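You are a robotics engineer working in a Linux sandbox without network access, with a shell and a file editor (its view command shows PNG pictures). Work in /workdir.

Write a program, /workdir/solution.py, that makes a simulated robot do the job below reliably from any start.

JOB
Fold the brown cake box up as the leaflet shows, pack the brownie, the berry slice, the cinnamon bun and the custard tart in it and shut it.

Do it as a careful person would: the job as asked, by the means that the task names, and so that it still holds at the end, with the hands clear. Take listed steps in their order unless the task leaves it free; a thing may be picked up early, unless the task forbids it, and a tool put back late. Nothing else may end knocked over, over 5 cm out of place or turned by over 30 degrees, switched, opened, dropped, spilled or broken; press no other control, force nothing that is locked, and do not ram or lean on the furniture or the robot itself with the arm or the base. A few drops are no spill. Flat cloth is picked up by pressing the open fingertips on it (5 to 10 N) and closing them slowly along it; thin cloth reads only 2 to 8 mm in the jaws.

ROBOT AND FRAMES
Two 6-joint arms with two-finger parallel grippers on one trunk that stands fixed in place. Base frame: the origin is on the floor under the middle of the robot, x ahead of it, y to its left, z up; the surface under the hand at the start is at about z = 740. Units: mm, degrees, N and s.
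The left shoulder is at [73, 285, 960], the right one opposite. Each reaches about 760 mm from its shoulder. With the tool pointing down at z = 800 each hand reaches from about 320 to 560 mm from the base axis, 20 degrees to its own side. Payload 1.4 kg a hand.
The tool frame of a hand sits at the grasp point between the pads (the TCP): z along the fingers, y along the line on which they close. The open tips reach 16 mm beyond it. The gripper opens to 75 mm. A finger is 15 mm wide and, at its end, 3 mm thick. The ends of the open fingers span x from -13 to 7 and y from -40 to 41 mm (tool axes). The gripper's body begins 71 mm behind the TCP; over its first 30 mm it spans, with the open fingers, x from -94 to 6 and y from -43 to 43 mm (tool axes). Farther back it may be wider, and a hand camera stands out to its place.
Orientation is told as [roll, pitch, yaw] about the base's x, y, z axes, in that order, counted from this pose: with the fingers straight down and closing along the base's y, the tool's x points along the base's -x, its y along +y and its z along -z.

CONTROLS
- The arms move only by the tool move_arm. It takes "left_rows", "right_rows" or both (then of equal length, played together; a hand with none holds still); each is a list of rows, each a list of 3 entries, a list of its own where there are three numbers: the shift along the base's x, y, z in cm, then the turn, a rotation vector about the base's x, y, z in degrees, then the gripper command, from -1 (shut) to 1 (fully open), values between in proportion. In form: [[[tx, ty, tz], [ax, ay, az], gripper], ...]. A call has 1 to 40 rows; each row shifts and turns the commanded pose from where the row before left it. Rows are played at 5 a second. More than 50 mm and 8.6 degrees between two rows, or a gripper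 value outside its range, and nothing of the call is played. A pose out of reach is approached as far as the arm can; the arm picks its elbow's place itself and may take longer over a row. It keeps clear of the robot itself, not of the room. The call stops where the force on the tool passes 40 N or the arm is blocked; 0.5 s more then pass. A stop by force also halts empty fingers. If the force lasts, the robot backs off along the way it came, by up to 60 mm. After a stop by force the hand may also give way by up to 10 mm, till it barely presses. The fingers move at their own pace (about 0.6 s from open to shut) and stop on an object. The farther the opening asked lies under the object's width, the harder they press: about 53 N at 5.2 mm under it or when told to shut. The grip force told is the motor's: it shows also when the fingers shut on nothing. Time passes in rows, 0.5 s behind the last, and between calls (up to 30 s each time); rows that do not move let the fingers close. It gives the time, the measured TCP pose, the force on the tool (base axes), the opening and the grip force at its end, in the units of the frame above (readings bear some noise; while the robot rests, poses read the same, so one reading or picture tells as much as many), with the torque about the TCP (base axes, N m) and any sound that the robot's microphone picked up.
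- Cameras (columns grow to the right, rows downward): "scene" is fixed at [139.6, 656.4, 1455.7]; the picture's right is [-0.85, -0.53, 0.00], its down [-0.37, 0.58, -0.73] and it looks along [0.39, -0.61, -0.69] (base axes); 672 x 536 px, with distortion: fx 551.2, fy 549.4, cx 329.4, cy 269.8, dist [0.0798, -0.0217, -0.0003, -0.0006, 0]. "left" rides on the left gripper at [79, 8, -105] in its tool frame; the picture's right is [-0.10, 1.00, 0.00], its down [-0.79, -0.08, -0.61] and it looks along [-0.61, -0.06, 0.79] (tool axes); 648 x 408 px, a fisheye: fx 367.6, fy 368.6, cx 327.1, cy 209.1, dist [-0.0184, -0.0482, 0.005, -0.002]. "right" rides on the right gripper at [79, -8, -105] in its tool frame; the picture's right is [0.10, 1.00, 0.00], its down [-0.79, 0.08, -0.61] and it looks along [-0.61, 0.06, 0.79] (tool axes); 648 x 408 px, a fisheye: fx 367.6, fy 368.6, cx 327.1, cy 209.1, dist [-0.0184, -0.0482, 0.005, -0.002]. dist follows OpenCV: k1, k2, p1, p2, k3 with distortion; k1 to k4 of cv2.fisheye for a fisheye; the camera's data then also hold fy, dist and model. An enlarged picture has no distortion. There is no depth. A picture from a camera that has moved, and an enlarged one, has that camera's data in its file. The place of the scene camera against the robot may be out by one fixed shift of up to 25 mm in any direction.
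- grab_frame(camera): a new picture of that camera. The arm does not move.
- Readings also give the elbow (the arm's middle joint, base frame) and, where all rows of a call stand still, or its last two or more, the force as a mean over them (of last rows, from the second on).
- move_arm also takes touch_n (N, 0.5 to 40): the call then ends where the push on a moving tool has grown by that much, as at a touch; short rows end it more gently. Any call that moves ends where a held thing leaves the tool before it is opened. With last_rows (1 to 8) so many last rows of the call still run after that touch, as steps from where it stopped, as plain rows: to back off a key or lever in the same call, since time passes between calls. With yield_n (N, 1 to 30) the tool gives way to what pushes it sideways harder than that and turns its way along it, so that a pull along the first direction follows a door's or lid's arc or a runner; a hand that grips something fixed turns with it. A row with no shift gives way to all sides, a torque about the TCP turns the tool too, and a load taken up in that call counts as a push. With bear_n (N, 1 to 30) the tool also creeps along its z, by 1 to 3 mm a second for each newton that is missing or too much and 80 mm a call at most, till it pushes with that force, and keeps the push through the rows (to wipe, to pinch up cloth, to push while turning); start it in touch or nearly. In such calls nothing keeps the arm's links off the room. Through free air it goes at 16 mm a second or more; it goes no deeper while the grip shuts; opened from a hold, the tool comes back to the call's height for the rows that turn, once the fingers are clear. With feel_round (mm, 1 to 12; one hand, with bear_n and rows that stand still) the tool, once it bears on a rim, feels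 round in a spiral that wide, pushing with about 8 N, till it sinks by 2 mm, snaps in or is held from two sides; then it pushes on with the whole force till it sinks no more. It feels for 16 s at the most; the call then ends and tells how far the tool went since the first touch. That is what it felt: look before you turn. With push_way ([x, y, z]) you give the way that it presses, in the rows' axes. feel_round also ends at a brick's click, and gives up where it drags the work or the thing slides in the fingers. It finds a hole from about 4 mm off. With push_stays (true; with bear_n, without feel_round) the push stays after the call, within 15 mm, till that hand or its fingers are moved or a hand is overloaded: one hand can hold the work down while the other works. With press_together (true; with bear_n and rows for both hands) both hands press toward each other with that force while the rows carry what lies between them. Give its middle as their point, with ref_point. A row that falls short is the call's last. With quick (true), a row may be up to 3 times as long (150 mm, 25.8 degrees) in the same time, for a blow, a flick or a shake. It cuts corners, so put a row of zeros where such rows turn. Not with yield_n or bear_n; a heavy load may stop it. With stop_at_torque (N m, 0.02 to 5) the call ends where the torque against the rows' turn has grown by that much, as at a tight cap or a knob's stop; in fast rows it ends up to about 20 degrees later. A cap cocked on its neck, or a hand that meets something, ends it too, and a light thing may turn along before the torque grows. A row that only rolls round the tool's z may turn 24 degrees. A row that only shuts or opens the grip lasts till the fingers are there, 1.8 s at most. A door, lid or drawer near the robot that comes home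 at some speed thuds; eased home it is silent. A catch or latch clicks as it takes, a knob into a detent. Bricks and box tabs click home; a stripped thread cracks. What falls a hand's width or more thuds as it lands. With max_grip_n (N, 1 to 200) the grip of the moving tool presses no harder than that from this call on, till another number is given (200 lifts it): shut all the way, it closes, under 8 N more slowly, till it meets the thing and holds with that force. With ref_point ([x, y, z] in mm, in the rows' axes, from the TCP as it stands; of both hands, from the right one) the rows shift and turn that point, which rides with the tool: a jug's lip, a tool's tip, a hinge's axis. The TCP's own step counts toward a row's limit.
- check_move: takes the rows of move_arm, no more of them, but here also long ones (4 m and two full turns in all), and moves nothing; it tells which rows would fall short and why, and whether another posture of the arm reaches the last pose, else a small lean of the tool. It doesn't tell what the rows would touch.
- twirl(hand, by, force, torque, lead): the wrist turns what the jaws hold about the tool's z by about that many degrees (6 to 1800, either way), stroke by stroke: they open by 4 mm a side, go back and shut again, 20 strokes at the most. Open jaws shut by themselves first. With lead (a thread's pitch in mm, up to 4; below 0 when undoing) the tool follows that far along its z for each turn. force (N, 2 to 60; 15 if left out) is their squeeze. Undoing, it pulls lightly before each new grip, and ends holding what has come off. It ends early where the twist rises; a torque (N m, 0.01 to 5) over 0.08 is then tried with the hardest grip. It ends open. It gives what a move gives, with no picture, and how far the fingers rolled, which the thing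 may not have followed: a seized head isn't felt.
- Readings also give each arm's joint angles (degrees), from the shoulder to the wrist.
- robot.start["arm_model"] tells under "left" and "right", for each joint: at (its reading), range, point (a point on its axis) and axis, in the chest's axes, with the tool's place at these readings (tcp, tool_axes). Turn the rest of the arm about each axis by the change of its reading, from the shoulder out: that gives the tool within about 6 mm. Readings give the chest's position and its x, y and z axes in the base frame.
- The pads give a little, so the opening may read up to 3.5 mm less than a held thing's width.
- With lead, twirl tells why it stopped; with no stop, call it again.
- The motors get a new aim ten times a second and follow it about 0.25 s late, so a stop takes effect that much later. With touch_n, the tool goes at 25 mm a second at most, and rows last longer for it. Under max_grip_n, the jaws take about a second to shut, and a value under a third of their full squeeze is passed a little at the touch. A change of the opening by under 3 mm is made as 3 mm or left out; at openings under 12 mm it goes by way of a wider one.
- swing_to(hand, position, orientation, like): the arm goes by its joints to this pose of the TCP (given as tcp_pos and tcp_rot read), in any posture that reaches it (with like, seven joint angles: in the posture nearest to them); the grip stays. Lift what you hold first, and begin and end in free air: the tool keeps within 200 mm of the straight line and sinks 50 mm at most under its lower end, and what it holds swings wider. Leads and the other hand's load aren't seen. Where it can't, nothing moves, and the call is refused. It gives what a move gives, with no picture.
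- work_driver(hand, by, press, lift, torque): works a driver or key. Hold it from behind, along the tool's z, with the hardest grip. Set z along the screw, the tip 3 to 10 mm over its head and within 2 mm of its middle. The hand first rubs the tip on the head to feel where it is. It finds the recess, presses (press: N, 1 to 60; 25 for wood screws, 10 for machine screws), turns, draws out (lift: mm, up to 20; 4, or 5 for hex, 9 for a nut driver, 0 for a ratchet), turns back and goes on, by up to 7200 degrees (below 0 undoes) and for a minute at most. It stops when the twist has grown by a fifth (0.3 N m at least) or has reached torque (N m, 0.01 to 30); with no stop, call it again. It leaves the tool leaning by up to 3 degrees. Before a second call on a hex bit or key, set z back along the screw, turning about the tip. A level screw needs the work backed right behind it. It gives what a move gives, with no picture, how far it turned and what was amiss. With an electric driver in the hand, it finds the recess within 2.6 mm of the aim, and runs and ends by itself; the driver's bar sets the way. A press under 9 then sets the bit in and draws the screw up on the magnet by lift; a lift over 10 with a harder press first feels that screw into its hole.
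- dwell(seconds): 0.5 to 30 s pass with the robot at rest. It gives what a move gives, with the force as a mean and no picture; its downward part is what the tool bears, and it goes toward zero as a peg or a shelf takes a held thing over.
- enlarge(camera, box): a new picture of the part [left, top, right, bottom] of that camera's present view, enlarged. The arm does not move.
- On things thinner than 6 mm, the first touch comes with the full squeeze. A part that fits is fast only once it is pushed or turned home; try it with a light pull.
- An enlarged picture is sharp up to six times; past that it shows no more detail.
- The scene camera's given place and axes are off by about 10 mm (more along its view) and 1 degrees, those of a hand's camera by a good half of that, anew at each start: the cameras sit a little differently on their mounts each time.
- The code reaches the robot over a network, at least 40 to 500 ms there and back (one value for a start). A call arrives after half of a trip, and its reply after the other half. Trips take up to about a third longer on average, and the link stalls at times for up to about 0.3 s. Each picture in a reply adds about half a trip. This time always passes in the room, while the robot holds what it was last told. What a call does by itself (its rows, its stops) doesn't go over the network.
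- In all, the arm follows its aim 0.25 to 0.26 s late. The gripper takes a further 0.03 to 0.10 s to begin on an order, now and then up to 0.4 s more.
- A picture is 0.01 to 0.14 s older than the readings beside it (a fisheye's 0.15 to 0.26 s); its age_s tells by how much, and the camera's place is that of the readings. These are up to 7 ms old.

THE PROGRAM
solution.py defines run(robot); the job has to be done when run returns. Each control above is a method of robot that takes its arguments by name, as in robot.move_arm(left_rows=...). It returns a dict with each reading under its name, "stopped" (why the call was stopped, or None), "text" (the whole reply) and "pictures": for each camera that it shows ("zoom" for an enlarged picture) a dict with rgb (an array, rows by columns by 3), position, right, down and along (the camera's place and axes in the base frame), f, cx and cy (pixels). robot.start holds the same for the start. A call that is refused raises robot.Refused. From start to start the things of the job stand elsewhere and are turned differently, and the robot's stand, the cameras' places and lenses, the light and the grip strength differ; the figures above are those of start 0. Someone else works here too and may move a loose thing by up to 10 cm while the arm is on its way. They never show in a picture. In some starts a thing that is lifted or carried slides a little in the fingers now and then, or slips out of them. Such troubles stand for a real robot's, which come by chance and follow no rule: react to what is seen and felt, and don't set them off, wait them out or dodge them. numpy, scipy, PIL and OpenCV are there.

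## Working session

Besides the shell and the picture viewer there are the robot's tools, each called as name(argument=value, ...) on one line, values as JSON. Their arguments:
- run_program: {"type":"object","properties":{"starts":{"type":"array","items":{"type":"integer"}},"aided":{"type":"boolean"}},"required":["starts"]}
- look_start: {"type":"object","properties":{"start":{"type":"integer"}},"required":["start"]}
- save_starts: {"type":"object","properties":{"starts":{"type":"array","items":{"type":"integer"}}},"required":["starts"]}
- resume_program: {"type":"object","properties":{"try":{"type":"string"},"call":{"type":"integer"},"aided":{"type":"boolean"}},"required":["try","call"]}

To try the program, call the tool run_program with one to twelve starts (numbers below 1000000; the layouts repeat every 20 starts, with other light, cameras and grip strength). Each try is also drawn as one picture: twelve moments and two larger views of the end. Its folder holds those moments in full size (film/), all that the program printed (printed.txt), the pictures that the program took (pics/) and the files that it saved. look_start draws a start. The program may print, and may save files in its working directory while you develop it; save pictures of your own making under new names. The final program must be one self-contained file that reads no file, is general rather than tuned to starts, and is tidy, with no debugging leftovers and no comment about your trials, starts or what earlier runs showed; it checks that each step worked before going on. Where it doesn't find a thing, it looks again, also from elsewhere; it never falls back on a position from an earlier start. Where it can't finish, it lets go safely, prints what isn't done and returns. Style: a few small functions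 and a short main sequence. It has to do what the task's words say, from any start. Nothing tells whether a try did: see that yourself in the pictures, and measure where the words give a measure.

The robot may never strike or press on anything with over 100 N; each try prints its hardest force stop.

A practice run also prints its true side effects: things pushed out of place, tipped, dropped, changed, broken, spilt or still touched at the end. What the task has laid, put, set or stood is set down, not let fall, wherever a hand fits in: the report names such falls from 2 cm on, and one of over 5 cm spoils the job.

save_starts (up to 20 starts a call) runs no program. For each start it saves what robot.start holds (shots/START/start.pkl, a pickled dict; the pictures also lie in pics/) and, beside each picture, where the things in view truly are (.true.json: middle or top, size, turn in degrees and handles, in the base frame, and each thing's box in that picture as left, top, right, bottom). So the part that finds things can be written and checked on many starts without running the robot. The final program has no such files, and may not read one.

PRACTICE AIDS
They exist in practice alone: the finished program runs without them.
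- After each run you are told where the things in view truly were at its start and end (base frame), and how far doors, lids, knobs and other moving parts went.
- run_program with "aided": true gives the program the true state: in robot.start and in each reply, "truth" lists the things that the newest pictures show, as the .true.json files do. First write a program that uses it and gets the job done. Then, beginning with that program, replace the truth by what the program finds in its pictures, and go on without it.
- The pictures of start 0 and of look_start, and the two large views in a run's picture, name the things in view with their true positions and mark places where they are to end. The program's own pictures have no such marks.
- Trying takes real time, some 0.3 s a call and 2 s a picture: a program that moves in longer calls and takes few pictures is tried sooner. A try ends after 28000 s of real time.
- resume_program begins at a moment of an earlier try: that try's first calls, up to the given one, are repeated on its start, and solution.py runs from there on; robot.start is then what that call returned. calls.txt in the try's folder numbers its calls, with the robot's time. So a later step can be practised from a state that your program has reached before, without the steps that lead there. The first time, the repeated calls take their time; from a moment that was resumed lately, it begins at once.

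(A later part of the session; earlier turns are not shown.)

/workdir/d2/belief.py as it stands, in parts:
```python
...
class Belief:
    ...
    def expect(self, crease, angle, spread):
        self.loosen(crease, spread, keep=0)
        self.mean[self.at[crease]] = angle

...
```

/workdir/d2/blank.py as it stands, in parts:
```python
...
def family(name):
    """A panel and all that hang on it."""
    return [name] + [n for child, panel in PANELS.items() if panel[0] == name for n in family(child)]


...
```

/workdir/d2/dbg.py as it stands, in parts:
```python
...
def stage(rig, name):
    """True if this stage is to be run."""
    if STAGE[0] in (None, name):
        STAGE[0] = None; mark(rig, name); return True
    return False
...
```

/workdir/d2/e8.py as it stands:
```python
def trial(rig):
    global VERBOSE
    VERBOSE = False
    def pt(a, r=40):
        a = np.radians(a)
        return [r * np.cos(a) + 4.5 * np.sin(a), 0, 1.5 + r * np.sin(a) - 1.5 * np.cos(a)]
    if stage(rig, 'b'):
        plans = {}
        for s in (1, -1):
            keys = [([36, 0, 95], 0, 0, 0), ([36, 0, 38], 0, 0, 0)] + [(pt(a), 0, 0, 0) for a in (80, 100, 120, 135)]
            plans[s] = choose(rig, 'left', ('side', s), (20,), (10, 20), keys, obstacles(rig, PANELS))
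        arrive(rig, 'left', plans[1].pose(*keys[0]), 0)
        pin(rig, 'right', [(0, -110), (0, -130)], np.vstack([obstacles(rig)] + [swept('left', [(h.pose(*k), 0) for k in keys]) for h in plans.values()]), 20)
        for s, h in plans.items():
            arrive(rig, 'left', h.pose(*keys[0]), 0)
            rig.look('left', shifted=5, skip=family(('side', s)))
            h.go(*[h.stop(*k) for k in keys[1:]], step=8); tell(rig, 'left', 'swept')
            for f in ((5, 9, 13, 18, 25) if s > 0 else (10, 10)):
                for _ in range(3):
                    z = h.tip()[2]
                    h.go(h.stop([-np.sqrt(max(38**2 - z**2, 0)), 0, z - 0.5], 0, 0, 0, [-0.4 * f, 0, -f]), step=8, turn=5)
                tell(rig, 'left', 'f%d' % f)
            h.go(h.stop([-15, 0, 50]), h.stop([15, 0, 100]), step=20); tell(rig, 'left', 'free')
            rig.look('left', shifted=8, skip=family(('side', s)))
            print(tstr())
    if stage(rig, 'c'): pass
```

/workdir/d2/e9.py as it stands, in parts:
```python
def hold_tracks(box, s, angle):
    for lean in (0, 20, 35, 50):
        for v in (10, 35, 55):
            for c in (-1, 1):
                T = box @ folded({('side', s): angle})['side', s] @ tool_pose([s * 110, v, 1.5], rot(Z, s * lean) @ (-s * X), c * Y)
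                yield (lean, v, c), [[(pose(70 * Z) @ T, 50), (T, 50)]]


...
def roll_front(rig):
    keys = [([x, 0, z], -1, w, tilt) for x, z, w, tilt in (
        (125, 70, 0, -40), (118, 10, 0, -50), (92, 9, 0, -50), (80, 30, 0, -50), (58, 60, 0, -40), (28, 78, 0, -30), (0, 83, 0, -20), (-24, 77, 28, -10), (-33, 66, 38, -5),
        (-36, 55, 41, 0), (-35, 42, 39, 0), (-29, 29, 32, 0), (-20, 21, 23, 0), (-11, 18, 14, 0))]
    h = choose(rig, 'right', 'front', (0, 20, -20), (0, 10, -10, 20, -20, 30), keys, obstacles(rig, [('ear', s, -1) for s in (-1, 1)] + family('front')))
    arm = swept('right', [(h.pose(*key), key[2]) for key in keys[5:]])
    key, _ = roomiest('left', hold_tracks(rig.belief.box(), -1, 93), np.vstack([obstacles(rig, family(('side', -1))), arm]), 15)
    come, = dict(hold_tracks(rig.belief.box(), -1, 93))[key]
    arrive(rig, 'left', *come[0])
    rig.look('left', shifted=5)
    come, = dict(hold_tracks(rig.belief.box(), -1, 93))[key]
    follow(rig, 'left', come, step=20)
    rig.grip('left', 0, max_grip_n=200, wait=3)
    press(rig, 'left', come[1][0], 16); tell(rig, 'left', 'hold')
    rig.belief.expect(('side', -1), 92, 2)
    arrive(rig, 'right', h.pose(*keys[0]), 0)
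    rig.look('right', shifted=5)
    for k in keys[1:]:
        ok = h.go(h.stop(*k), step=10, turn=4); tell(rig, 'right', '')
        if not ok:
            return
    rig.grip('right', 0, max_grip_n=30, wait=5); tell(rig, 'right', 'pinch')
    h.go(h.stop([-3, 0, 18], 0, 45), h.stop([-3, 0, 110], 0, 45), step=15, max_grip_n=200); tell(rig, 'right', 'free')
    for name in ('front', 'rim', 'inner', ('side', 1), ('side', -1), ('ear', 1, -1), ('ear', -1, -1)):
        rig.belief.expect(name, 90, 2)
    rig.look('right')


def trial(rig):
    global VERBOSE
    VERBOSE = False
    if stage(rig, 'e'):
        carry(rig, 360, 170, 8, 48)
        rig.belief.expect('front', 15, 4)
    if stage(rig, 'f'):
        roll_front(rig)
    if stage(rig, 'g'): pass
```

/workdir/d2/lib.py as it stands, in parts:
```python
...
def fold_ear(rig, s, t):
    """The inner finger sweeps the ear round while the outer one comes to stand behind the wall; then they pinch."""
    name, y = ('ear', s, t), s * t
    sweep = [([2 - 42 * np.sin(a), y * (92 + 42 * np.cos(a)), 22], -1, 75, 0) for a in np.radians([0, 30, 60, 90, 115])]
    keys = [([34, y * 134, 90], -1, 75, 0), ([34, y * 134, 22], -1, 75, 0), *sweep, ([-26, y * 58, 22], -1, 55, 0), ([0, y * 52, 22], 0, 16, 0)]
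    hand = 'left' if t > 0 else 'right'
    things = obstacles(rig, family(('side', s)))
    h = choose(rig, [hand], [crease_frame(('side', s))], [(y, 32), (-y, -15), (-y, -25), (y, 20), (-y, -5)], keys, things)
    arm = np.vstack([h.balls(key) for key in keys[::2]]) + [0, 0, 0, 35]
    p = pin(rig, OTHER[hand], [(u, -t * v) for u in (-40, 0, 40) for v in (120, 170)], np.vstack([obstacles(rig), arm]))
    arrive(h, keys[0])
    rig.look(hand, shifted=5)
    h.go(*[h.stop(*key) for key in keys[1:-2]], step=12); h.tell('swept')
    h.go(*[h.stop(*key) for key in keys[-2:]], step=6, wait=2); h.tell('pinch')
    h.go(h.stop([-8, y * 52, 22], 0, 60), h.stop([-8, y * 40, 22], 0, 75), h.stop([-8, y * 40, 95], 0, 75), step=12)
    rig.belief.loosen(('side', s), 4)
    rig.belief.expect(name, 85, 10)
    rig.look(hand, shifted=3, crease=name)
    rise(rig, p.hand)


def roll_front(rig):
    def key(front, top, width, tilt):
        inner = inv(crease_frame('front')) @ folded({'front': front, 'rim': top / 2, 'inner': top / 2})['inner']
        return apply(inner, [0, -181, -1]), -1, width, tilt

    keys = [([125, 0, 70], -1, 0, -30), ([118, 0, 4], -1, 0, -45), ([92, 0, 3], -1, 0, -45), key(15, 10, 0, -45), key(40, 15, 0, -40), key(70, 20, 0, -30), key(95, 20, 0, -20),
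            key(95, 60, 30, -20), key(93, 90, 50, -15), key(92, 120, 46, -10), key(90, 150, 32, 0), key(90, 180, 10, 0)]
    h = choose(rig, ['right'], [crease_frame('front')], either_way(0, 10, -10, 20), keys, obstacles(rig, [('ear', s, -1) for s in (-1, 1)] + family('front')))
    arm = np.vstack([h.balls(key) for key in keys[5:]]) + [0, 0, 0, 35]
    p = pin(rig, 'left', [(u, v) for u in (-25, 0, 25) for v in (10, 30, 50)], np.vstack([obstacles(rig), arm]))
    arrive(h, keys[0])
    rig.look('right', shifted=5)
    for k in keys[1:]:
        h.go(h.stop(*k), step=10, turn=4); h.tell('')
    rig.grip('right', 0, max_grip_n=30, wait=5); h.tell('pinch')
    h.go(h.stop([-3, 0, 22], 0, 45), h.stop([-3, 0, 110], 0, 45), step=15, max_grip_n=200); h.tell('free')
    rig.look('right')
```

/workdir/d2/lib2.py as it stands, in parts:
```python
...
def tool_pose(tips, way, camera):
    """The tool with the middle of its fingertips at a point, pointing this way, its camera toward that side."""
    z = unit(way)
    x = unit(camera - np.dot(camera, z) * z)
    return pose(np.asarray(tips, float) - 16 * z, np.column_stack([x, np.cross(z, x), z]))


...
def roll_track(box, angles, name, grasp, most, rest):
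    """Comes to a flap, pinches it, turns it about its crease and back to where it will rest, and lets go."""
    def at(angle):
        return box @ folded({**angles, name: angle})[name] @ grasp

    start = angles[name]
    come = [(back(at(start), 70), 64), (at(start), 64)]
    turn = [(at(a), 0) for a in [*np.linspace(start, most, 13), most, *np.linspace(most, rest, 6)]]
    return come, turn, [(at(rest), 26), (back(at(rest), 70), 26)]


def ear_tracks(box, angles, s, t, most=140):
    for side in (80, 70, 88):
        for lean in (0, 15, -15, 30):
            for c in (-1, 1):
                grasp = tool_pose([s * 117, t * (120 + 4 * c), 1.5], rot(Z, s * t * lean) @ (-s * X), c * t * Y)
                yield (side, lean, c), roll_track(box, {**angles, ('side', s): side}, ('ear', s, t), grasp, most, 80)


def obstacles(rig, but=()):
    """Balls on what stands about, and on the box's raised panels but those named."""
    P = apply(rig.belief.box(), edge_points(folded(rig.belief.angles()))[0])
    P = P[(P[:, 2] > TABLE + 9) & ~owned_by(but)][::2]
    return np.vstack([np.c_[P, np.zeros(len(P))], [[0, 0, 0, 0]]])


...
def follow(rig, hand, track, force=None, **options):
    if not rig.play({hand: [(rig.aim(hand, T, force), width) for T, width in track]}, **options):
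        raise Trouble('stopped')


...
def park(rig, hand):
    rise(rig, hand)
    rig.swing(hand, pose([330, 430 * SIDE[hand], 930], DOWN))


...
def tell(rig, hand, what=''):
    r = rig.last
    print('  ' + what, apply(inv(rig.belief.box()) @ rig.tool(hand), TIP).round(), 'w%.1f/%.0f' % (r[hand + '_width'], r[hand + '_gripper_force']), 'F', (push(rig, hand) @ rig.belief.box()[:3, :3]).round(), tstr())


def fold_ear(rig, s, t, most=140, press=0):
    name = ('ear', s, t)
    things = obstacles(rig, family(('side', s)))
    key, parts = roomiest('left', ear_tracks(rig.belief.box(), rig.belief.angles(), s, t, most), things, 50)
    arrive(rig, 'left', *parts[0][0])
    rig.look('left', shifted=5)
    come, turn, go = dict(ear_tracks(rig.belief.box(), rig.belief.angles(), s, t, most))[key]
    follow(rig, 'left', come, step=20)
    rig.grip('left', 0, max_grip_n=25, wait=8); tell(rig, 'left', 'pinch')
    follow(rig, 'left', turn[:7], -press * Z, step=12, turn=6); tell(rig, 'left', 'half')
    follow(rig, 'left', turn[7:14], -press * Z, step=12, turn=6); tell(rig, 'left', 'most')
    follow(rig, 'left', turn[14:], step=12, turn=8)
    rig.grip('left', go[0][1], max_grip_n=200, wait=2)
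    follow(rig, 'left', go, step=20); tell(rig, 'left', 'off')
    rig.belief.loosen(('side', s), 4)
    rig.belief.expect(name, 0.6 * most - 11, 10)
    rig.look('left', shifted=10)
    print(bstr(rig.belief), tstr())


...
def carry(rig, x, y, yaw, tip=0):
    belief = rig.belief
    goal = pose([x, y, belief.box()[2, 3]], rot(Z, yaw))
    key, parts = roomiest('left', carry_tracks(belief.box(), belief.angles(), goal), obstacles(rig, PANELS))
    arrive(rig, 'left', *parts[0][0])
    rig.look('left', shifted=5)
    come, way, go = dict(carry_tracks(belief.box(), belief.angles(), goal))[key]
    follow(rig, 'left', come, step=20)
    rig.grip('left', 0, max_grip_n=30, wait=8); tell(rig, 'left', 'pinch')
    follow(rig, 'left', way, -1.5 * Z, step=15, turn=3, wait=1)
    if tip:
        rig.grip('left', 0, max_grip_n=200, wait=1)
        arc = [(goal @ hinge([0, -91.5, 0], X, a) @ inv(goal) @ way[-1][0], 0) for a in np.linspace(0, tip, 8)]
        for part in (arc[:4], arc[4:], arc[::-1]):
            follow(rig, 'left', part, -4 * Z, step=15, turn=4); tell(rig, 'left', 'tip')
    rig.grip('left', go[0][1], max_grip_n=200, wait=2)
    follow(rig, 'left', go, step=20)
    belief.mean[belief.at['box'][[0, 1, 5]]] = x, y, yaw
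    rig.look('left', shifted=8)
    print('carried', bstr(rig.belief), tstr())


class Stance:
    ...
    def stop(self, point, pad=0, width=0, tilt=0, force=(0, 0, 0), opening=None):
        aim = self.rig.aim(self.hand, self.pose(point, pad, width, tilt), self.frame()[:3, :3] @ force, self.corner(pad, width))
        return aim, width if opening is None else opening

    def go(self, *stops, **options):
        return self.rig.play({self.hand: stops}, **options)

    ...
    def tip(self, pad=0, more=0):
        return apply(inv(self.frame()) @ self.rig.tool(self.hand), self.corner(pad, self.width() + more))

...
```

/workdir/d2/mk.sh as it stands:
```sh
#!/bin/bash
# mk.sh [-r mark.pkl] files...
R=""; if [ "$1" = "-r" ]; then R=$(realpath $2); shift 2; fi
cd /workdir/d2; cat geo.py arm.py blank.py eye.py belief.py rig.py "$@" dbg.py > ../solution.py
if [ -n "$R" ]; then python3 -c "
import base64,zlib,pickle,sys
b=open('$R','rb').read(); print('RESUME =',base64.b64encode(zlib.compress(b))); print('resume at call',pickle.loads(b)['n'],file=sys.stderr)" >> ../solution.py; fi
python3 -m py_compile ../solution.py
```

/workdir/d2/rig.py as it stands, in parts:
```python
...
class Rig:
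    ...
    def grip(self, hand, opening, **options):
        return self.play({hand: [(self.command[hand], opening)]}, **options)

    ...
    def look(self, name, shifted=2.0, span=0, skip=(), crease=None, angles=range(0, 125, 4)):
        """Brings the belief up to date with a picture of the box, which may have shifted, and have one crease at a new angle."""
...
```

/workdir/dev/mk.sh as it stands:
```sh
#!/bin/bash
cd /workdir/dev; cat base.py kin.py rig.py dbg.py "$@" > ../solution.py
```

resume_program(try="runs/038_start30", call=269, aided=true)

```text
start 30: the program ran to its end; ended at 512 s after 39 calls; force stops 0; side effects: cake box left side is still touched; cake box left back ear is still touched; picture: runs/040_start30/film.png
truly, at the start (base frame, mm): brown cake box middle [368.0, 164.0, 741.0], turned 2.0 degrees; brownie middle [612.0, -214.0, 759.0], turned -116.0 degrees; brown cake box inside top [368.0, 166.0, 743.0], turned 2.0 degrees; berry slice middle [570.0, -293.0, 759.0], turned -122.0 degrees; cinnamon bun middle [529.0, -170.0, 761.0], turned -99.0 degrees; custard tart middle [488.0, -248.0, 759.0], turned -119.0 degrees; brown cake box front wall middle [372.0, 47.0, 741.0], turned to -0.0 degrees (shut 90.0, open 0.0); brown cake box left front ear middle [260.0, 43.0, 741.0], turned to -0.0 degrees (shut 90.0, open 0.0); brown cake box wall top middle [373.0, 18.0, 741.0], turned to -0.0 degrees (shut 90.0, open 0.0); brown cake box left side middle [256.0, 160.0, 741.0], turned to 0.0 degrees (shut 90.0, open 0.0); brown cake box inner wall middle [374.0, -10.0, 741.0], turned to -0.0 degrees (shut 90.0, open 0.0); brown cake box right front ear middle [484.0, 51.0, 741.0], turned to -0.0 degrees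 (shut 90.0, open 0.0); brown cake box right side middle [480.0, 168.0, 741.0], turned to 0.0 degrees (shut 90.0, open 0.0); brown cake box back wall middle [364.0, 282.0, 741.0], turned to -0.0 degrees (shut 90.0, open 0.0); brown cake box left back ear middle [252.0, 277.0, 741.0], turned to 0.0 degrees (shut 90.0, open 0.0); brown cake box right back ear middle [476.0, 285.0, 741.0], turned to 0.0 degrees (shut 90.0, open 0.0)
truly, at the end (base frame, mm): brown cake box middle [378.0, 168.0, 741.0], turned 8.0 degrees; brownie middle [612.0, -214.0, 759.0], turned -116.0 degrees; brown cake box inside top [377.0, 170.0, 743.0], turned 8.0 degrees; berry slice middle [570.0, -293.0, 759.0], turned -122.0 degrees; cinnamon bun middle [529.0, -170.0, 761.0], turned -99.0 degrees; custard tart middle [488.0, -248.0, 759.0], turned -119.0 degrees; brown cake box left back ear middle [279.0, 273.0, 767.0], turned to 3.2 degrees (shut 90.0, open 0.0); brown cake box left side middle [293.0, 157.0, 767.0], turned to 91.9 degrees (shut 90.0, open 0.0); brown cake box left front ear middle [331.0, 58.0, 766.0], turned to 60.5 degrees (shut 90.0, open 0.0); brown cake box back wall middle [362.0, 284.0, 741.0], turned to 0.0 degrees (shut 90.0, open 0.0); brown cake box front wall middle [393.0, 52.0, 742.0], turned to 0.7 degrees (shut 90.0, open 0.0); brown cake box right front ear middle [455.0, 78.0, 772.0], turned to 68.5 degrees (shut 90.0, open 0.0); brown cake box wall top middle [397.0, 23.0, 742.0], turned to 0.9 degrees (shut 90.0, open 0.0); brown cake box inner wall middle [400.0, -5.0, 743.0], turned to 0.3 degrees (shut 90.0, open 0.0); brown cake box right back ear middle [430.0, 275.0, 772.0], turned to 68.0 degrees (shut 90.0, open 0.0); brown cake box left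 lid wing middle [246.0, 385.0, 742.0], turned to 0.4 degrees (shut 90.0, open 0.0)
truly, parts that move: brown cake box front wall turns from 90 (shut) to 0 (open) degrees: -0 at the start, -0 to 41.6 on the way, 0.7 at the end; brown cake box left front ear turns from 90 (shut) to 0 (open) degrees: -0 at the start, -0 to 81 on the way, 60.5 at the end; brown cake box wall top turns from 90 (shut) to 0 (open) degrees: -0 at the start, -0 to 1.4 on the way, 0.9 at the end; brown cake box left side turns from 90 (shut) to 0 (open) degrees: 0 at the start, 0 to 91.9 on the way, 91.9 at the end; brown cake box inner wall turns from 90 (shut) to 0 (open) degrees: -0 at the start, -0 to 0.4 on the way, 0.3 at the end; brown cake box right front ear turns from 90 (shut) to 0 (open) degrees: -0 at the start, -0 to 73.2 on the way, 68.5 at the end; brown cake box right side turns from 90 (shut) to 0 (open) degrees: 0 at the start, 0 to 85.9 on the way, 77.7 at the end; brown cake box back wall turns from 90 (shut) to 0 (open) degrees: -0 at the start, -2.4 to 2.6 on the way, 0 at the end
== mark e call 269 443s T[401 245 742 0.0 ear-+=70 side-=80 ear++=68 ear--=72 side+=86 ear+-=69]
  plan left room 59 (0, -1, 25, 1)
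  pinch [-86.  27.  26.] w2.3/28 F [-1.  1. -2.] T[406 244 741 -1.0 side-=86]
  tip [-124.  -84.   64.] w2.1/55 F [ 2. -2. -3.] T[371 156 771 7.0 tilt19 back=-2 front=18]
  tip [-116. -123.  101.] w2.1/55 F [-0. -1. -6.] T[377 133 802 9.0 tilt42 ear--=81 side+=78 front=42 ear+-=73]
  tip [-125.  -58.   28.] w2.1/55 F [ 0.  5. -9.] T[369 169 746 6.0 tilt3 back=3 ear--=71 front=17 ear+-=69]
carried B[365 172 739.0 6.1 side-=78 ear--=72 ear-+=70 side+=87 ear+-=70 ear++=70] T[369 170 742 6.0 side-=82 back=-0]
== mark f call 282 472s T[369 170 742 6.0 ]
  plan right room 35 (-20, -1, 10)
  plan left room 16 (20, 55, -1)
  hold [-83.  56.  23.] w2.1/55 F [  1.  -0. -18.] T[378 168 742 7.0 ear-+=3 side-=92 front=1]
   [ -13. -210.    9.] w0.0/43 F [ 1.  0. -1.] T[378 168 741 7.0 ]
   [ -15. -183.    9.] w0.0/42 F [ 0.  0. -1.] T[378 168 741 7.0 ]
   [ -14. -172.   28.] w0.0/42 F [-1.  1.  2.] T[378 168 741 7.0 ]
   [ -13. -150.   58.] w0.0/42 F [ 0. -0. -0.] T[378 168 741 7.0 ]
   [ -12. -117.   78.] w0.0/43 F [ 3.  1. -0.] T[378 168 741 8.0 ]
   [-13. -90.  83.] w0.0/42 F [1. 1. 0.] T[378 168 741 8.0 ]
   [-13. -80.  75.] w28.1/0 F [ 1.  1. -0.] T[378 168 741 8.0 ]
   [-13. -76.  65.] w38.0/0 F [3. 3. 0.] T[378 168 741 8.0 ]
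   [-13. -75.  56.] w40.9/0 F [2. 1. 0.] T[378 168 741 8.0 ]
   [-14. -75.  42.] w38.0/0 F [0. 1. 0.] T[378 168 741 8.0 ]
   [-14. -77.  31.] w32.0/0 F [-0. -0. -0.] T[378 168 741 8.0 ]
   [-14. -81.  21.] w23.0/0 F [-0. -1. -1.] T[378 168 741 8.0 ]
   [-14. -85.  16.] w14.0/0 F [-2. -3.  1.] T[378 168 741 8.0 ]
  pinch [-14. -86.  16.] w0.0/19 F [0. 1. 1.] T[378 168 741 8.0 ]
  free [-14. -87. 108.] w44.4/0 F [0. 0. 0.] T[378 168 741 8.0 ear--=60]
== mark g call 308 511s T[378 168 741 8.0 ]
```

```bash
cd /workdir
python3 - <<'EOF'
s=open('d2/lib2.py').read()
s=s.replace("tool_pose([s * 117, t * (120 + 4 * c), 1.5]","tool_pose([s * 120, t * (127 + 3 * c), 1.5]")
s=s.replace("for side in (80, 70, 88):","for side in (87, 80):")
s=s.replace("*np.linspace(most, rest, 6)]]","*np.linspace(most, rest, 6)]]")
s=s.replace("('ear', s, t), grasp, most, 80)","('ear', s, t), grasp, most, 88)")
s=s.replace("rig.belief.expect(name, 0.6 * most - 11, 10)","rig.belief.expect(name, 85, 10)")
s=s.replace("    follow(rig, 'left', turn[:7], -press * Z, step=12, turn=6); tell(rig, 'left', 'half')\n    follow(rig, 'left', turn[7:14]","    follow(rig, 'left', turn[:14]")
s=s.replace("    follow(rig, 'left', go, step=20); tell(rig, 'left', 'off')","    follow(rig, 'left', go, step=20)")
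s=s.replace("rig.grip('left', 0, max_grip_n=25, wait=8); tell(rig, 'left', 'pinch')","rig.grip('left', 0, max_grip_n=25, wait=8)")
s=s.replace("""        for part in (arc[:4], arc[4:], arc[::-1]):""","""        for part in (arc, arc[::-1]):""")
open('d2/lib2.py','w').write(s)
s=open('d2/e9.py').read()
s=s.replace("for v in (10, 35, 55):","for v in (0, 20, 40):").replace("[s * 110, v, 1.5]","[s * 116, v, 1.5]")
s=s.replace("obstacles(rig, family(('side', -1))), arm]), 15)","obstacles(rig, [('side', -1)]), arm]), 10)")
s=s.replace("""    if stage(rig, 'e'):""","""    if stage(rig, 'c'):
        park(rig, 'right')
        rig.belief.expect(('side', 1), 85, 3); rig.belief.expect(('side', -1), 81, 3)
        rig.look('left', shifted=8)
        carry(rig, 365, 265, 0)
        for s, t in ((1, -1), (-1, -1), (1, 1), (-1, 1)):
            fold_ear(rig, s, t, 163, press=10)
    if stage(rig, 'e'):""")
open('d2/e9.py','w').write(s)
EOF
d2/mk.sh -r runs/037_start30/mark_c.pkl lib2.py e9.py
```

```text
resume at call 213
```

resume_program(try="runs/037_start30", call=213, aided=true)

```text
start 30: the program ran to its end; ended at 508 s after 90 calls; force stops 0; side effects: cake box left side is still touched; picture: runs/041_start30/film.png
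truly, at the start (base frame, mm): brown cake box middle [368.0, 164.0, 741.0], turned 2.0 degrees; brownie middle [612.0, -214.0, 759.0], turned -116.0 degrees; brown cake box inside top [368.0, 166.0, 743.0], turned 2.0 degrees; berry slice middle [570.0, -293.0, 759.0], turned -122.0 degrees; cinnamon bun middle [529.0, -170.0, 761.0], turned -99.0 degrees; custard tart middle [488.0, -248.0, 759.0], turned -119.0 degrees; brown cake box front wall middle [372.0, 47.0, 741.0], turned to -0.0 degrees (shut 90.0, open 0.0); brown cake box left front ear middle [260.0, 43.0, 741.0], turned to -0.0 degrees (shut 90.0, open 0.0); brown cake box wall top middle [373.0, 18.0, 741.0], turned to -0.0 degrees (shut 90.0, open 0.0); brown cake box left side middle [256.0, 160.0, 741.0], turned to 0.0 degrees (shut 90.0, open 0.0); brown cake box inner wall middle [374.0, -10.0, 741.0], turned to -0.0 degrees (shut 90.0, open 0.0); brown cake box right front ear middle [484.0, 51.0, 741.0], turned to -0.0 degrees (shut 90.0, open 0.0); brown cake box right side middle [480.0, 168.0, 741.0], turned to 0.0 degrees (shut 90.0, open 0.0); brown cake box back wall middle [364.0, 282.0, 741.0], turned to -0.0 degrees (shut 90.0, open 0.0); brown cake box left back ear middle [252.0, 277.0, 741.0], turned to 0.0 degrees (shut 90.0, open 0.0); brown cake box right back ear middle [476.0, 285.0, 741.0], turned to 0.0 degrees (shut 90.0, open 0.0)
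truly, at the end (base frame, mm): brown cake box middle [373.0, 169.0, 741.0], turned 6.0 degrees; brownie middle [612.0, -214.0, 759.0], turned -116.0 degrees; brown cake box inside top [372.0, 171.0, 743.0], turned 6.0 degrees; berry slice middle [570.0, -293.0, 759.0], turned -122.0 degrees; cinnamon bun middle [529.0, -170.0, 761.0], turned -99.0 degrees; custard tart middle [488.0, -248.0, 759.0], turned -119.0 degrees; brown cake box left side middle [288.0, 160.0, 767.0], turned to 92.0 degrees (shut 90.0, open 0.0); brown cake box inner wall middle [384.0, 68.0, 801.0], turned to 59.5 degrees (shut 90.0, open 0.0); brown cake box left back ear middle [306.0, 253.0, 766.0], turned to 84.3 degrees (shut 90.0, open 0.0); brown cake box wall top middle [386.0, 46.0, 785.0], turned to 38.9 degrees (shut 90.0, open 0.0); brown cake box left front ear middle [327.0, 75.0, 766.0], turned to 89.5 degrees (shut 90.0, open 0.0); brown cake box front wall middle [385.0, 62.0, 762.0], turned to 51.1 degrees (shut 90.0, open 0.0); brown cake box right front ear middle [442.0, 85.0, 769.0], turned to 84.1 degrees (shut 90.0, open 0.0); brown cake box back wall middle [360.0, 286.0, 741.0], turned to 0.0 degrees (shut 90.0, open 0.0); brown cake box right back ear middle [422.0, 271.0, 769.0], turned to 74.7 degrees (shut 90.0, open 0.0); brown cake box right side middle [460.0, 179.0, 767.0], turned to 86.0 degrees (shut 90.0, open 0.0)
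truly, parts that move: brown cake box front wall turns from 90 (shut) to 0 (open) degrees: -0 at the start, -0 to 90.6 on the way, 51.1 at the end; brown cake box left front ear turns from 90 (shut) to 0 (open) degrees: -0 at the start, -0.6 to 162 on the way, 89.5 at the end; brown cake box wall top turns from 90 (shut) to 0 (open) degrees: -0 at the start, -0 to 69.7 on the way, 38.9 at the end; brown cake box left side turns from 90 (shut) to 0 (open) degrees: 0 at the start, 0 to 92 on the way, 92 at the end; brown cake box inner wall turns from 90 (shut) to 0 (open) degrees: -0 at the start, -0 to 110.6 on the way, 59.5 at the end; brown cake box right front ear turns from 90 (shut) to 0 (open) degrees: -0 at the start, -7 to 153.7 on the way, 84.1 at the end; brown cake box right side turns from 90 (shut) to 0 (open) degrees: 0 at the start, 0 to 88.3 on the way, 86 at the end; brown cake box back wall turns from 90 (shut) to 0 (open) degrees: -0 at the start, -2.2 to 0.9 on the way, 0 at the end
 272 740.4 -6.4 ear+-=82] T[381 274 742 -7.0 ear+-=82]
  plan left room 49 (87, 0, -1)
  most [-77. -51.  34.] w2.3/28 F [-1.  1. -5.] T[380 276 741 -7.0 ear--=162 side-=88]
B[375 275 740.7 -5.9 ear--=84] T[381 276 742 -7.0 ear--=85 side-=81]
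  plan left room 46 (87, 0, 1)
  most [75. 51. 31.] w2.3/29 F [ -2.   2. -10.] T[400 258 742 6.0 ear++=149]
B[396 257 740.3 7.6 ear++=78] T[404 257 742 7.0 ear++=75]
  plan left room 63 (87, 0, -1)
  most [-77.  50.  33.] w2.3/27 F [ -1.  -0. -14.] T[403 255 741 7.0 side-=89 ear-+=161]
B[395 258 739.2 6.4 ear-+=86] T[401 256 742 6.0 side-=82 ear-+=84]
== mark e call 265 447s T[401 256 742 6.0 ]
  plan left room 59 (0, -1, 25, 1)
  pinch [-87.  24.  26.] w2.3/28 F [ 0. -0. -1.] T[404 254 741 5.0 side-=86]
  tip [-129. -122.  103.] w2.1/55 F [  5.  -9. -14.] T[375 133 805 7.0 tilt44 front=44 back=-2]
  tip [-131.  -59.   27.] w2.1/55 F [  0.   4. -10.] T[369 170 743 7.0 tilt1 front=18 back=1]
carried B[363 170 738.9 6.6 ] T[369 170 742 7.0 side-=82]
== mark f call 277 474s T[369 170 742 7.0 ]
  plan right room 35 (-20, -1, 10)
  plan left room 16 (50, 20, 1)
  hold [-84.  22.  27.] w2.1/55 F [  2.  -2. -13.] T[373 169 741 6.0 front=16 ear--=88 side-=92]
   [ -14. -210.   11.] w0.0/42 F [-0.  0. -1.] T[373 169 741 6.0 ]
   [ -17. -184.   10.] w0.0/42 F [-0.  0. -1.] T[373 169 741 6.0 ]
   [ -16. -173.   28.] w0.0/42 F [0. 2. 2.] T[373 169 741 6.0 front=23]
   [ -16. -153.   58.] w0.0/42 F [-1.  1.  1.] T[373 169 741 6.0 rim=6 inner=5 front=40]
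   [ -17. -125.   77.] w0.0/42 F [ 3.  3. -1.] T[373 169 741 6.0 front=60 ear+-=84 side+=83]
   [-17. -97.  82.] w0.0/43 F [ 2.  4. -0.] T[373 169 741 6.0 front=81 ear+-=88]
   [-18. -89.  78.] w27.8/0 F [ 3.  6. -6.] T[373 169 741 6.0 rim=21 inner=12 front=91 ear--=90 ear+-=92]
   [-18. -83.  68.] w37.5/0 F [ 1.  5. -5.] T[373 170 741 7.0 rim=55 ear+-=97]
   [-18. -81.  62.] w40.2/0 F [-0.  2. -8.] T[373 170 741 7.0 rim=67 inner=19 side+=85]
   [-18. -80.  53.] w40.5/0 F [  0.   2. -11.] T[373 170 741 7.0 inner=42]
   [-14. -73.  33.] w32.4/1 F [-1. -1. -3.] T[373 170 741 7.0 rim=69 inner=71 ear+-=92 side+=87]
   [-15. -79.  26.] w22.8/1 F [-1. -1. -4.] T[373 170 741 7.0 inner=88]
   [-14. -83.  21.] w14.0/2 F [-1. -1. -1.] T[373 169 741 7.0 inner=103 ear+-=90]
  pinch [-15. -85.  20.] w8.5/34 F [ 1.  1. -3.] T[373 169 741 7.0 inner=111]
  free [-16. -87. 109.] w44.6/0 F [-0.  1.  1.] T[373 169 741 6.0 rim=39 inner=60 front=51 ear+-=84]
== mark g call 303 508s T[373 169 741 6.0 ]
```

```bash
cd /workdir
python3 - <<'EOF'
s=open('d2/e9.py').read()
s=s.replace("""(28, 78, 0, -30), (0, 83, 0, -20), (-24, 77, 28, -10), (-33, 66, 38, -5),
        (-36, 55, 41, 0), (-35, 42, 39, 0), (-29, 29, 32, 0), (-20, 21, 23, 0), (-11, 18, 14, 0))]""","""(28, 74, 0, -35), (0, 76, 0, -30), (-17, 70, 0, -15), (-26, 60, 30, -5),
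        (-27, 50, 32, 0), (-26, 40, 30, 0), (-21, 30, 25, 0), (-15, 28, 19, 0), (-9, 28, 12, 0))]""")
s=s.replace("""    rig.grip('right', 0, max_grip_n=30, wait=5); tell(rig, 'right', 'pinch')
""","""    rig.grip('right', 0, max_grip_n=14, wait=5); tell(rig, 'right', 'pinch')
    for f in (8, 16, 22, 28, 28):
        at = h.tip(0)
        if at[2] > 10:
            h.go(h.stop([-3.5, 0, at[2]], 0, 0, 0, -f * Z), step=5); tell(rig, 'right', 'down')
""")
s=s.replace("h.go(h.stop([-3, 0, 18], 0, 45), h.stop([-3, 0, 110], 0, 45)","h.go(h.stop([-3, 0, 22], 0, 45), h.stop([-3, 0, 110], 0, 45)")
s=s.replace("""        ok = h.go(h.stop(*k), step=10, turn=4); tell(rig, 'right', '')
""","""        ok = h.go(h.stop(*k), step=10, turn=4)
        if k[0][0] < 1: tell(rig, 'right', '')
""")
open('d2/e9.py','w').write(s)
EOF
d2/mk.sh -r runs/041_start30/mark_f.pkl lib2.py e9.py
```

```text
resume at call 277
```

resume_program(try="runs/041_start30", call=277, aided=true)

```text
start 30: the program ran to its end; ended at 513 s after 30 calls; force stops 0; side effects: cake box inner is still touched; cake box left side is still touched; picture: runs/042_start30/film.png
truly, at the start (base frame, mm): brown cake box middle [368.0, 164.0, 741.0], turned 2.0 degrees; brownie middle [612.0, -214.0, 759.0], turned -116.0 degrees; brown cake box inside top [368.0, 166.0, 743.0], turned 2.0 degrees; berry slice middle [570.0, -293.0, 759.0], turned -122.0 degrees; cinnamon bun middle [529.0, -170.0, 761.0], turned -99.0 degrees; custard tart middle [488.0, -248.0, 759.0], turned -119.0 degrees; brown cake box front wall middle [372.0, 47.0, 741.0], turned to -0.0 degrees (shut 90.0, open 0.0); brown cake box left front ear middle [260.0, 43.0, 741.0], turned to -0.0 degrees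 (shut 90.0, open 0.0); brown cake box wall top middle [373.0, 18.0, 741.0], turned to -0.0 degrees (shut 90.0, open 0.0); brown cake box left side middle [256.0, 160.0, 741.0], turned to 0.0 degrees (shut 90.0, open 0.0); brown cake box inner wall middle [374.0, -10.0, 741.0], turned to -0.0 degrees (shut 90.0, open 0.0); brown cake box right front ear middle [484.0, 51.0, 741.0], turned to -0.0 degrees (shut 90.0, open 0.0); brown cake box right side middle [480.0, 168.0, 741.0], turned to 0.0 degrees (shut 90.0, open 0.0); brown cake box back wall middle [364.0, 282.0, 741.0], turned to -0.0 degrees (shut 90.0, open 0.0); brown cake box left back ear middle [252.0, 277.0, 741.0], turned to 0.0 degrees (shut 90.0, open 0.0); brown cake box right back ear middle [476.0, 285.0, 741.0], turned to 0.0 degrees (shut 90.0, open 0.0)
truly, at the end (base frame, mm): brown cake box middle [375.0, 174.0, 741.0], turned 8.0 degrees; brownie middle [612.0, -214.0, 759.0], turned -116.0 degrees; brown cake box inside top [375.0, 176.0, 743.0], turned 8.0 degrees; berry slice middle [570.0, -293.0, 759.0], turned -122.0 degrees; cinnamon bun middle [529.0, -170.0, 761.0], turned -99.0 degrees; custard tart middle [488.0, -248.0, 759.0], turned -119.0 degrees; brown cake box inner wall middle [386.0, 96.0, 822.0], turned to 3.8 degrees (shut 90.0, open 0.0); brown cake box left side middle [290.0, 163.0, 767.0], turned to 92.0 degrees (shut 90.0, open 0.0); brown cake box left back ear middle [306.0, 257.0, 766.0], turned to 84.2 degrees (shut 90.0, open 0.0); brown cake box wall top middle [387.0, 85.0, 796.0], turned to 17.4 degrees (shut 90.0, open 0.0); brown cake box front wall middle [387.0, 84.0, 767.0], turned to 90.7 degrees (shut 90.0, open 0.0); brown cake box left front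 ear middle [329.0, 87.0, 766.0], turned to 105.9 degrees (shut 90.0, open 0.0); brown cake box back wall middle [360.0, 291.0, 741.0], turned to 0.0 degrees (shut 90.0, open 0.0); brown cake box right front ear middle [447.0, 96.0, 771.0], turned to 92.0 degrees (shut 90.0, open 0.0); brown cake box right back ear middle [425.0, 278.0, 771.0], turned to 74.7 degrees (shut 90.0, open 0.0); brown cake box right side middle [465.0, 186.0, 767.0], turned to 81.6 degrees (shut 90.0, open 0.0)
truly, parts that move: brown cake box front wall turns from 90 (shut) to 0 (open) degrees: -0 at the start, -0 to 91.4 on the way, 90.7 at the end; brown cake box left front ear turns from 90 (shut) to 0 (open) degrees: -0 at the start, -0.6 to 162 on the way, 105.9 at the end; brown cake box wall top turns from 90 (shut) to 0 (open) degrees: -0 at the start, -0 to 30.8 on the way, 17.4 at the end; brown cake box left side turns from 90 (shut) to 0 (open) degrees: 0 at the start, 0 to 92 on the way, 92 at the end; brown cake box inner wall turns from 90 (shut) to 0 (open) degrees: -0 at the start, -0 to 13 on the way, 3.8 at the end; brown cake box right front ear turns from 90 (shut) to 0 (open) degrees: -0 at the start, -7 to 153.7 on the way, 92 at the end; brown cake box right side turns from 90 (shut) to 0 (open) degrees: 0 at the start, 0 to 87.3 on the way, 81.6 at the end; brown cake box back wall turns from 90 (shut) to 0 (open) degrees: -0 at the start, -2.2 to 0.9 on the way, 0 at the end
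== mark f call 277 474s T[369 170 742 7.0 side-=82 ear-+=84 ear--=84 ear++=75 front=18 side+=85 ear+-=81]
  plan right room 35 (-20, -1, 10)
  plan left room 10 (35, 40, 1)
  hold [-82.  42.  27.] w2.3/55 F [  2.   1. -13.] T[375 170 741 6.0 side-=91 front=11]
   [-16. -96.  75.] w0.0/42 F [ 2.  2. -1.] T[375 170 741 6.0 ear--=90 front=86 side+=82 ear+-=89 rim=4 inner=3]
   [-17. -91.  69.] w0.0/42 F [-1.  6. -3.] T[375 170 741 6.0 front=91]
   [ -17. -103.   65.] w29.2/0 F [  1.   9. -12.] T[375 172 741 7.0 ear--=108 ear+-=96 rim=10]
   [ -19. -106.   59.] w31.5/0 F [  1.  10. -10.] T[375 172 741 7.0 ear--=110 rim=14 inner=8]
   [ -19. -108.   53.] w31.5/0 F [ -1.   9. -16.] T[375 172 741 7.0 ear--=113]
   [ -20. -108.   41.] w24.6/0 F [ -3.   7. -13.] T[375 172 741 7.0 rim=16]
   [ -20. -107.   35.] w17.9/0 F [ -3.   6. -11.] T[375 172 741 7.0 ]
   [ -20. -105.   33.] w11.5/0 F [-1.  3. -7.] T[375 172 741 7.0 ear--=109]
  pinch [-19. -99.  31.] w0.0/4 F [ 1.  2. -2.] T[375 172 741 7.0 inner=13]
  down [-19. -99.  29.] w0.0/5 F [-1.  3. -5.] T[375 172 741 7.0 rim=20]
  down [ -22. -103.   21.] w0.0/4 F [ 2.  5. -6.] T[375 172 741 7.0 rim=23]
  down [ -24. -108.   12.] w0.0/5 F [ -1.   4. -10.] T[375 172 741 7.0 rim=27]
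  down [ -26. -111.    5.] w0.0/5 F [  1.   6. -20.] T[375 172 741 7.0 rim=31]
  free [-14. -95. 109.] w44.6/0 F [1. 3. 1.] T[375 174 741 8.0 ear--=106 ear+-=92 rim=17 inner=4]
== mark g call 307 513s T[375 174 741 8.0 ]
```

```bash
cd /workdir; python3 - <<'EOF'
s=open('d2/e9.py').read()
s=s.replace("""(28, 74, 0, -35), (0, 76, 0, -30), (-17, 70, 0, -15), (-26, 60, 30, -5),
        (-27, 50, 32, 0), (-26, 40, 30, 0), (-21, 30, 25, 0), (-15, 28, 19, 0), (-9, 28, 12, 0))]""","""(28, 80, 0, -30), (0, 86, 0, -20), (-26, 80, 0, -10), (-38, 68, 20, -5),
        (-38, 55, 42, 0), (-33, 42, 38, 0), (-27, 32, 31, 0), (-19, 28, 23, 0), (-11, 28, 14, 0))]""")
s=s.replace("""    for f in (8, 16""","""    for f in (8, 16""")
s=s.replace("for lean in (0, 20, 35, 50):","for lean in (50, 35, 20, 0):")
open('d2/e9.py','w').write(s)
EOF
d2/mk.sh -r runs/041_start30/mark_f.pkl lib2.py e9.py
```

```text
resume at call 277
```

resume_program(try="runs/041_start30", call=277, aided=true)

```text
start 30: the program ran to its end; ended at 515 s after 31 calls; force stops 0; side effects: cake box left side is still touched; picture: runs/043_start30/film.png
truly, at the start (base frame, mm): brown cake box middle [368.0, 164.0, 741.0], turned 2.0 degrees; brownie middle [612.0, -214.0, 759.0], turned -116.0 degrees; brown cake box inside top [368.0, 166.0, 743.0], turned 2.0 degrees; berry slice middle [570.0, -293.0, 759.0], turned -122.0 degrees; cinnamon bun middle [529.0, -170.0, 761.0], turned -99.0 degrees; custard tart middle [488.0, -248.0, 759.0], turned -119.0 degrees; brown cake box front wall middle [372.0, 47.0, 741.0], turned to -0.0 degrees (shut 90.0, open 0.0); brown cake box left front ear middle [260.0, 43.0, 741.0], turned to -0.0 degrees (shut 90.0, open 0.0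); brown cake box wall top middle [373.0, 18.0, 741.0], turned to -0.0 degrees (shut 90.0, open 0.0); brown cake box left side middle [256.0, 160.0, 741.0], turned to 0.0 degrees (shut 90.0, open 0.0); brown cake box inner wall middle [374.0, -10.0, 741.0], turned to -0.0 degrees (shut 90.0, open 0.0); brown cake box right front ear middle [484.0, 51.0, 741.0], turned to -0.0 degrees (shut 90.0, open 0.0); brown cake box right side middle [480.0, 168.0, 741.0], turned to 0.0 degrees (shut 90.0, open 0.0); brown cake box back wall middle [364.0, 282.0, 741.0], turned to -0.0 degrees (shut 90.0, open 0.0); brown cake box left back ear middle [252.0, 277.0, 741.0], turned to 0.0 degrees (shut 90.0, open 0.0); brown cake box right back ear middle [476.0, 285.0, 741.0], turned to 0.0 degrees (shut 90.0, open 0.0)
truly, at the end (base frame, mm): brown cake box middle [375.0, 170.0, 741.0], turned 6.0 degrees; brownie middle [612.0, -214.0, 759.0], turned -116.0 degrees; brown cake box inside top [375.0, 172.0, 743.0], turned 6.0 degrees; berry slice middle [570.0, -293.0, 759.0], turned -122.0 degrees; cinnamon bun middle [529.0, -170.0, 761.0], turned -99.0 degrees; custard tart middle [488.0, -248.0, 759.0], turned -119.0 degrees; brown cake box left side middle [290.0, 161.0, 767.0], turned to 91.8 degrees (shut 90.0, open 0.0); brown cake box inner wall middle [386.0, 70.0, 799.0], turned to 64.8 degrees (shut 90.0, open 0.0); brown cake box left back ear middle [308.0, 254.0, 766.0], turned to 84.3 degrees (shut 90.0, open 0.0); brown cake box wall top middle [388.0, 47.0, 785.0], turned to 38.6 degrees (shut 90.0, open 0.0); brown cake box left front ear middle [328.0, 75.0, 766.0], turned to 88.5 degrees (shut 90.0, open 0.0); brown cake box front wall middle [386.0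, 63.0, 762.0], turned to 51.3 degrees (shut 90.0, open 0.0); brown cake box right front ear middle [444.0, 86.0, 769.0], turned to 84.1 degrees (shut 90.0, open 0.0); brown cake box back wall middle [362.0, 286.0, 741.0], turned to 0.0 degrees (shut 90.0, open 0.0); brown cake box right back ear middle [425.0, 272.0, 769.0], turned to 74.7 degrees (shut 90.0, open 0.0); brown cake box right side middle [462.0, 180.0, 767.0], turned to 86.0 degrees (shut 90.0, open 0.0)
truly, parts that move: brown cake box front wall turns from 90 (shut) to 0 (open) degrees: -0 at the start, -0 to 91 on the way, 51.3 at the end; brown cake box left front ear turns from 90 (shut) to 0 (open) degrees: -0 at the start, -0 to 101.7 on the way, 88.5 at the end; brown cake box wall top turns from 90 (shut) to 0 (open) degrees: -0 at the start, -0 to 71.9 on the way, 38.6 at the end; brown cake box left side turns from 90 (shut) to 0 (open) degrees: 0 at the start, 0 to 91.8 on the way, 91.8 at the end; brown cake box inner wall turns from 90 (shut) to 0 (open) degrees: -0 at the start, -0 to 110.9 on the way, 64.8 at the end; brown cake box right front ear turns from 90 (shut) to 0 (open) degrees: -0 at the start, -0 to 98.3 on the way, 84.1 at the end; brown cake box right side turns from 90 (shut) to 0 (open) degrees: 0 at the start, 0 to 88.3 on the way, 86 at the end; brown cake box back wall turns from 90 (shut) to 0 (open) degrees: -0 at the start, -0.1 to 0.1 on the way, 0 at the end
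== mark f call 277 474s T[369 170 742 7.0 side-=82 ear-+=84 ear--=84 ear++=75 front=18 side+=85 ear+-=81]
  plan right room 35 (-20, -1, 10)
  plan left room 17 (50, 20, 1)
  hold [-82.  22.  27.] w2.3/55 F [  3.  -0. -13.] T[375 169 741 6.0 side-=91 front=11]
   [-17. -97.  85.] w0.0/42 F [3. 4. 0.] T[375 169 741 6.0 ear--=89 front=84 side+=82 ear+-=88 rim=6 inner=4]
   [-18. -82.  81.] w0.0/42 F [ 2.  7. -5.] T[375 169 741 6.0 ear--=93 front=91 ear+-=92 rim=14 inner=10]
   [-18. -79.  70.] w19.6/0 F [ 2.  8. -4.] T[375 170 741 6.0 ear--=102 ear+-=98 rim=56]
   [-18. -81.  62.] w41.4/0 F [ 2.  6. -9.] T[375 170 741 6.0 ear--=91 side+=85 rim=66 inner=27]
   [-17. -76.  50.] w38.4/0 F [ 1.  1. -6.] T[375 170 741 6.0 ear+-=94 rim=69 inner=48]
   [-16. -76.  39.] w30.8/1 F [ 1.  0. -5.] T[375 170 741 6.0 inner=68]
   [-15. -82.  30.] w21.4/3 F [ 3.  3. -1.] T[375 170 741 6.0 side+=88 ear+-=90 rim=72 inner=88]
   [-15. -86.  31.] w12.2/6 F [-2. -2. -3.] T[375 170 741 6.0 inner=104]
  pinch [-15. -87.  30.] w9.0/17 F [ 3.  3. -1.] T[375 170 741 6.0 rim=69 inner=111]
  down [-15. -88.  29.] w9.0/16 F [-2. -2. -8.] T[375 170 741 6.0 ]
  down [-17. -87.  27.] w9.0/17 F [  0.  -0. -15.] T[375 170 741 6.0 ]
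  down [-16. -89.  25.] w9.2/18 F [  1.  -1. -21.] T[375 170 741 6.0 ]
  down [-17. -90.  19.] w9.2/18 F [  0.  -1. -21.] T[375 170 741 6.0 ]
  down [-18. -90.  13.] w9.2/19 F [  0.  -1. -23.] T[375 170 741 6.0 ]
  free [-16. -87. 110.] w45.3/0 F [ 0. -1. -0.] T[375 170 741 6.0 ear--=88 front=51 ear+-=84 rim=39 inner=65]
== mark g call 308 515s T[375 170 741 6.0 ]
```

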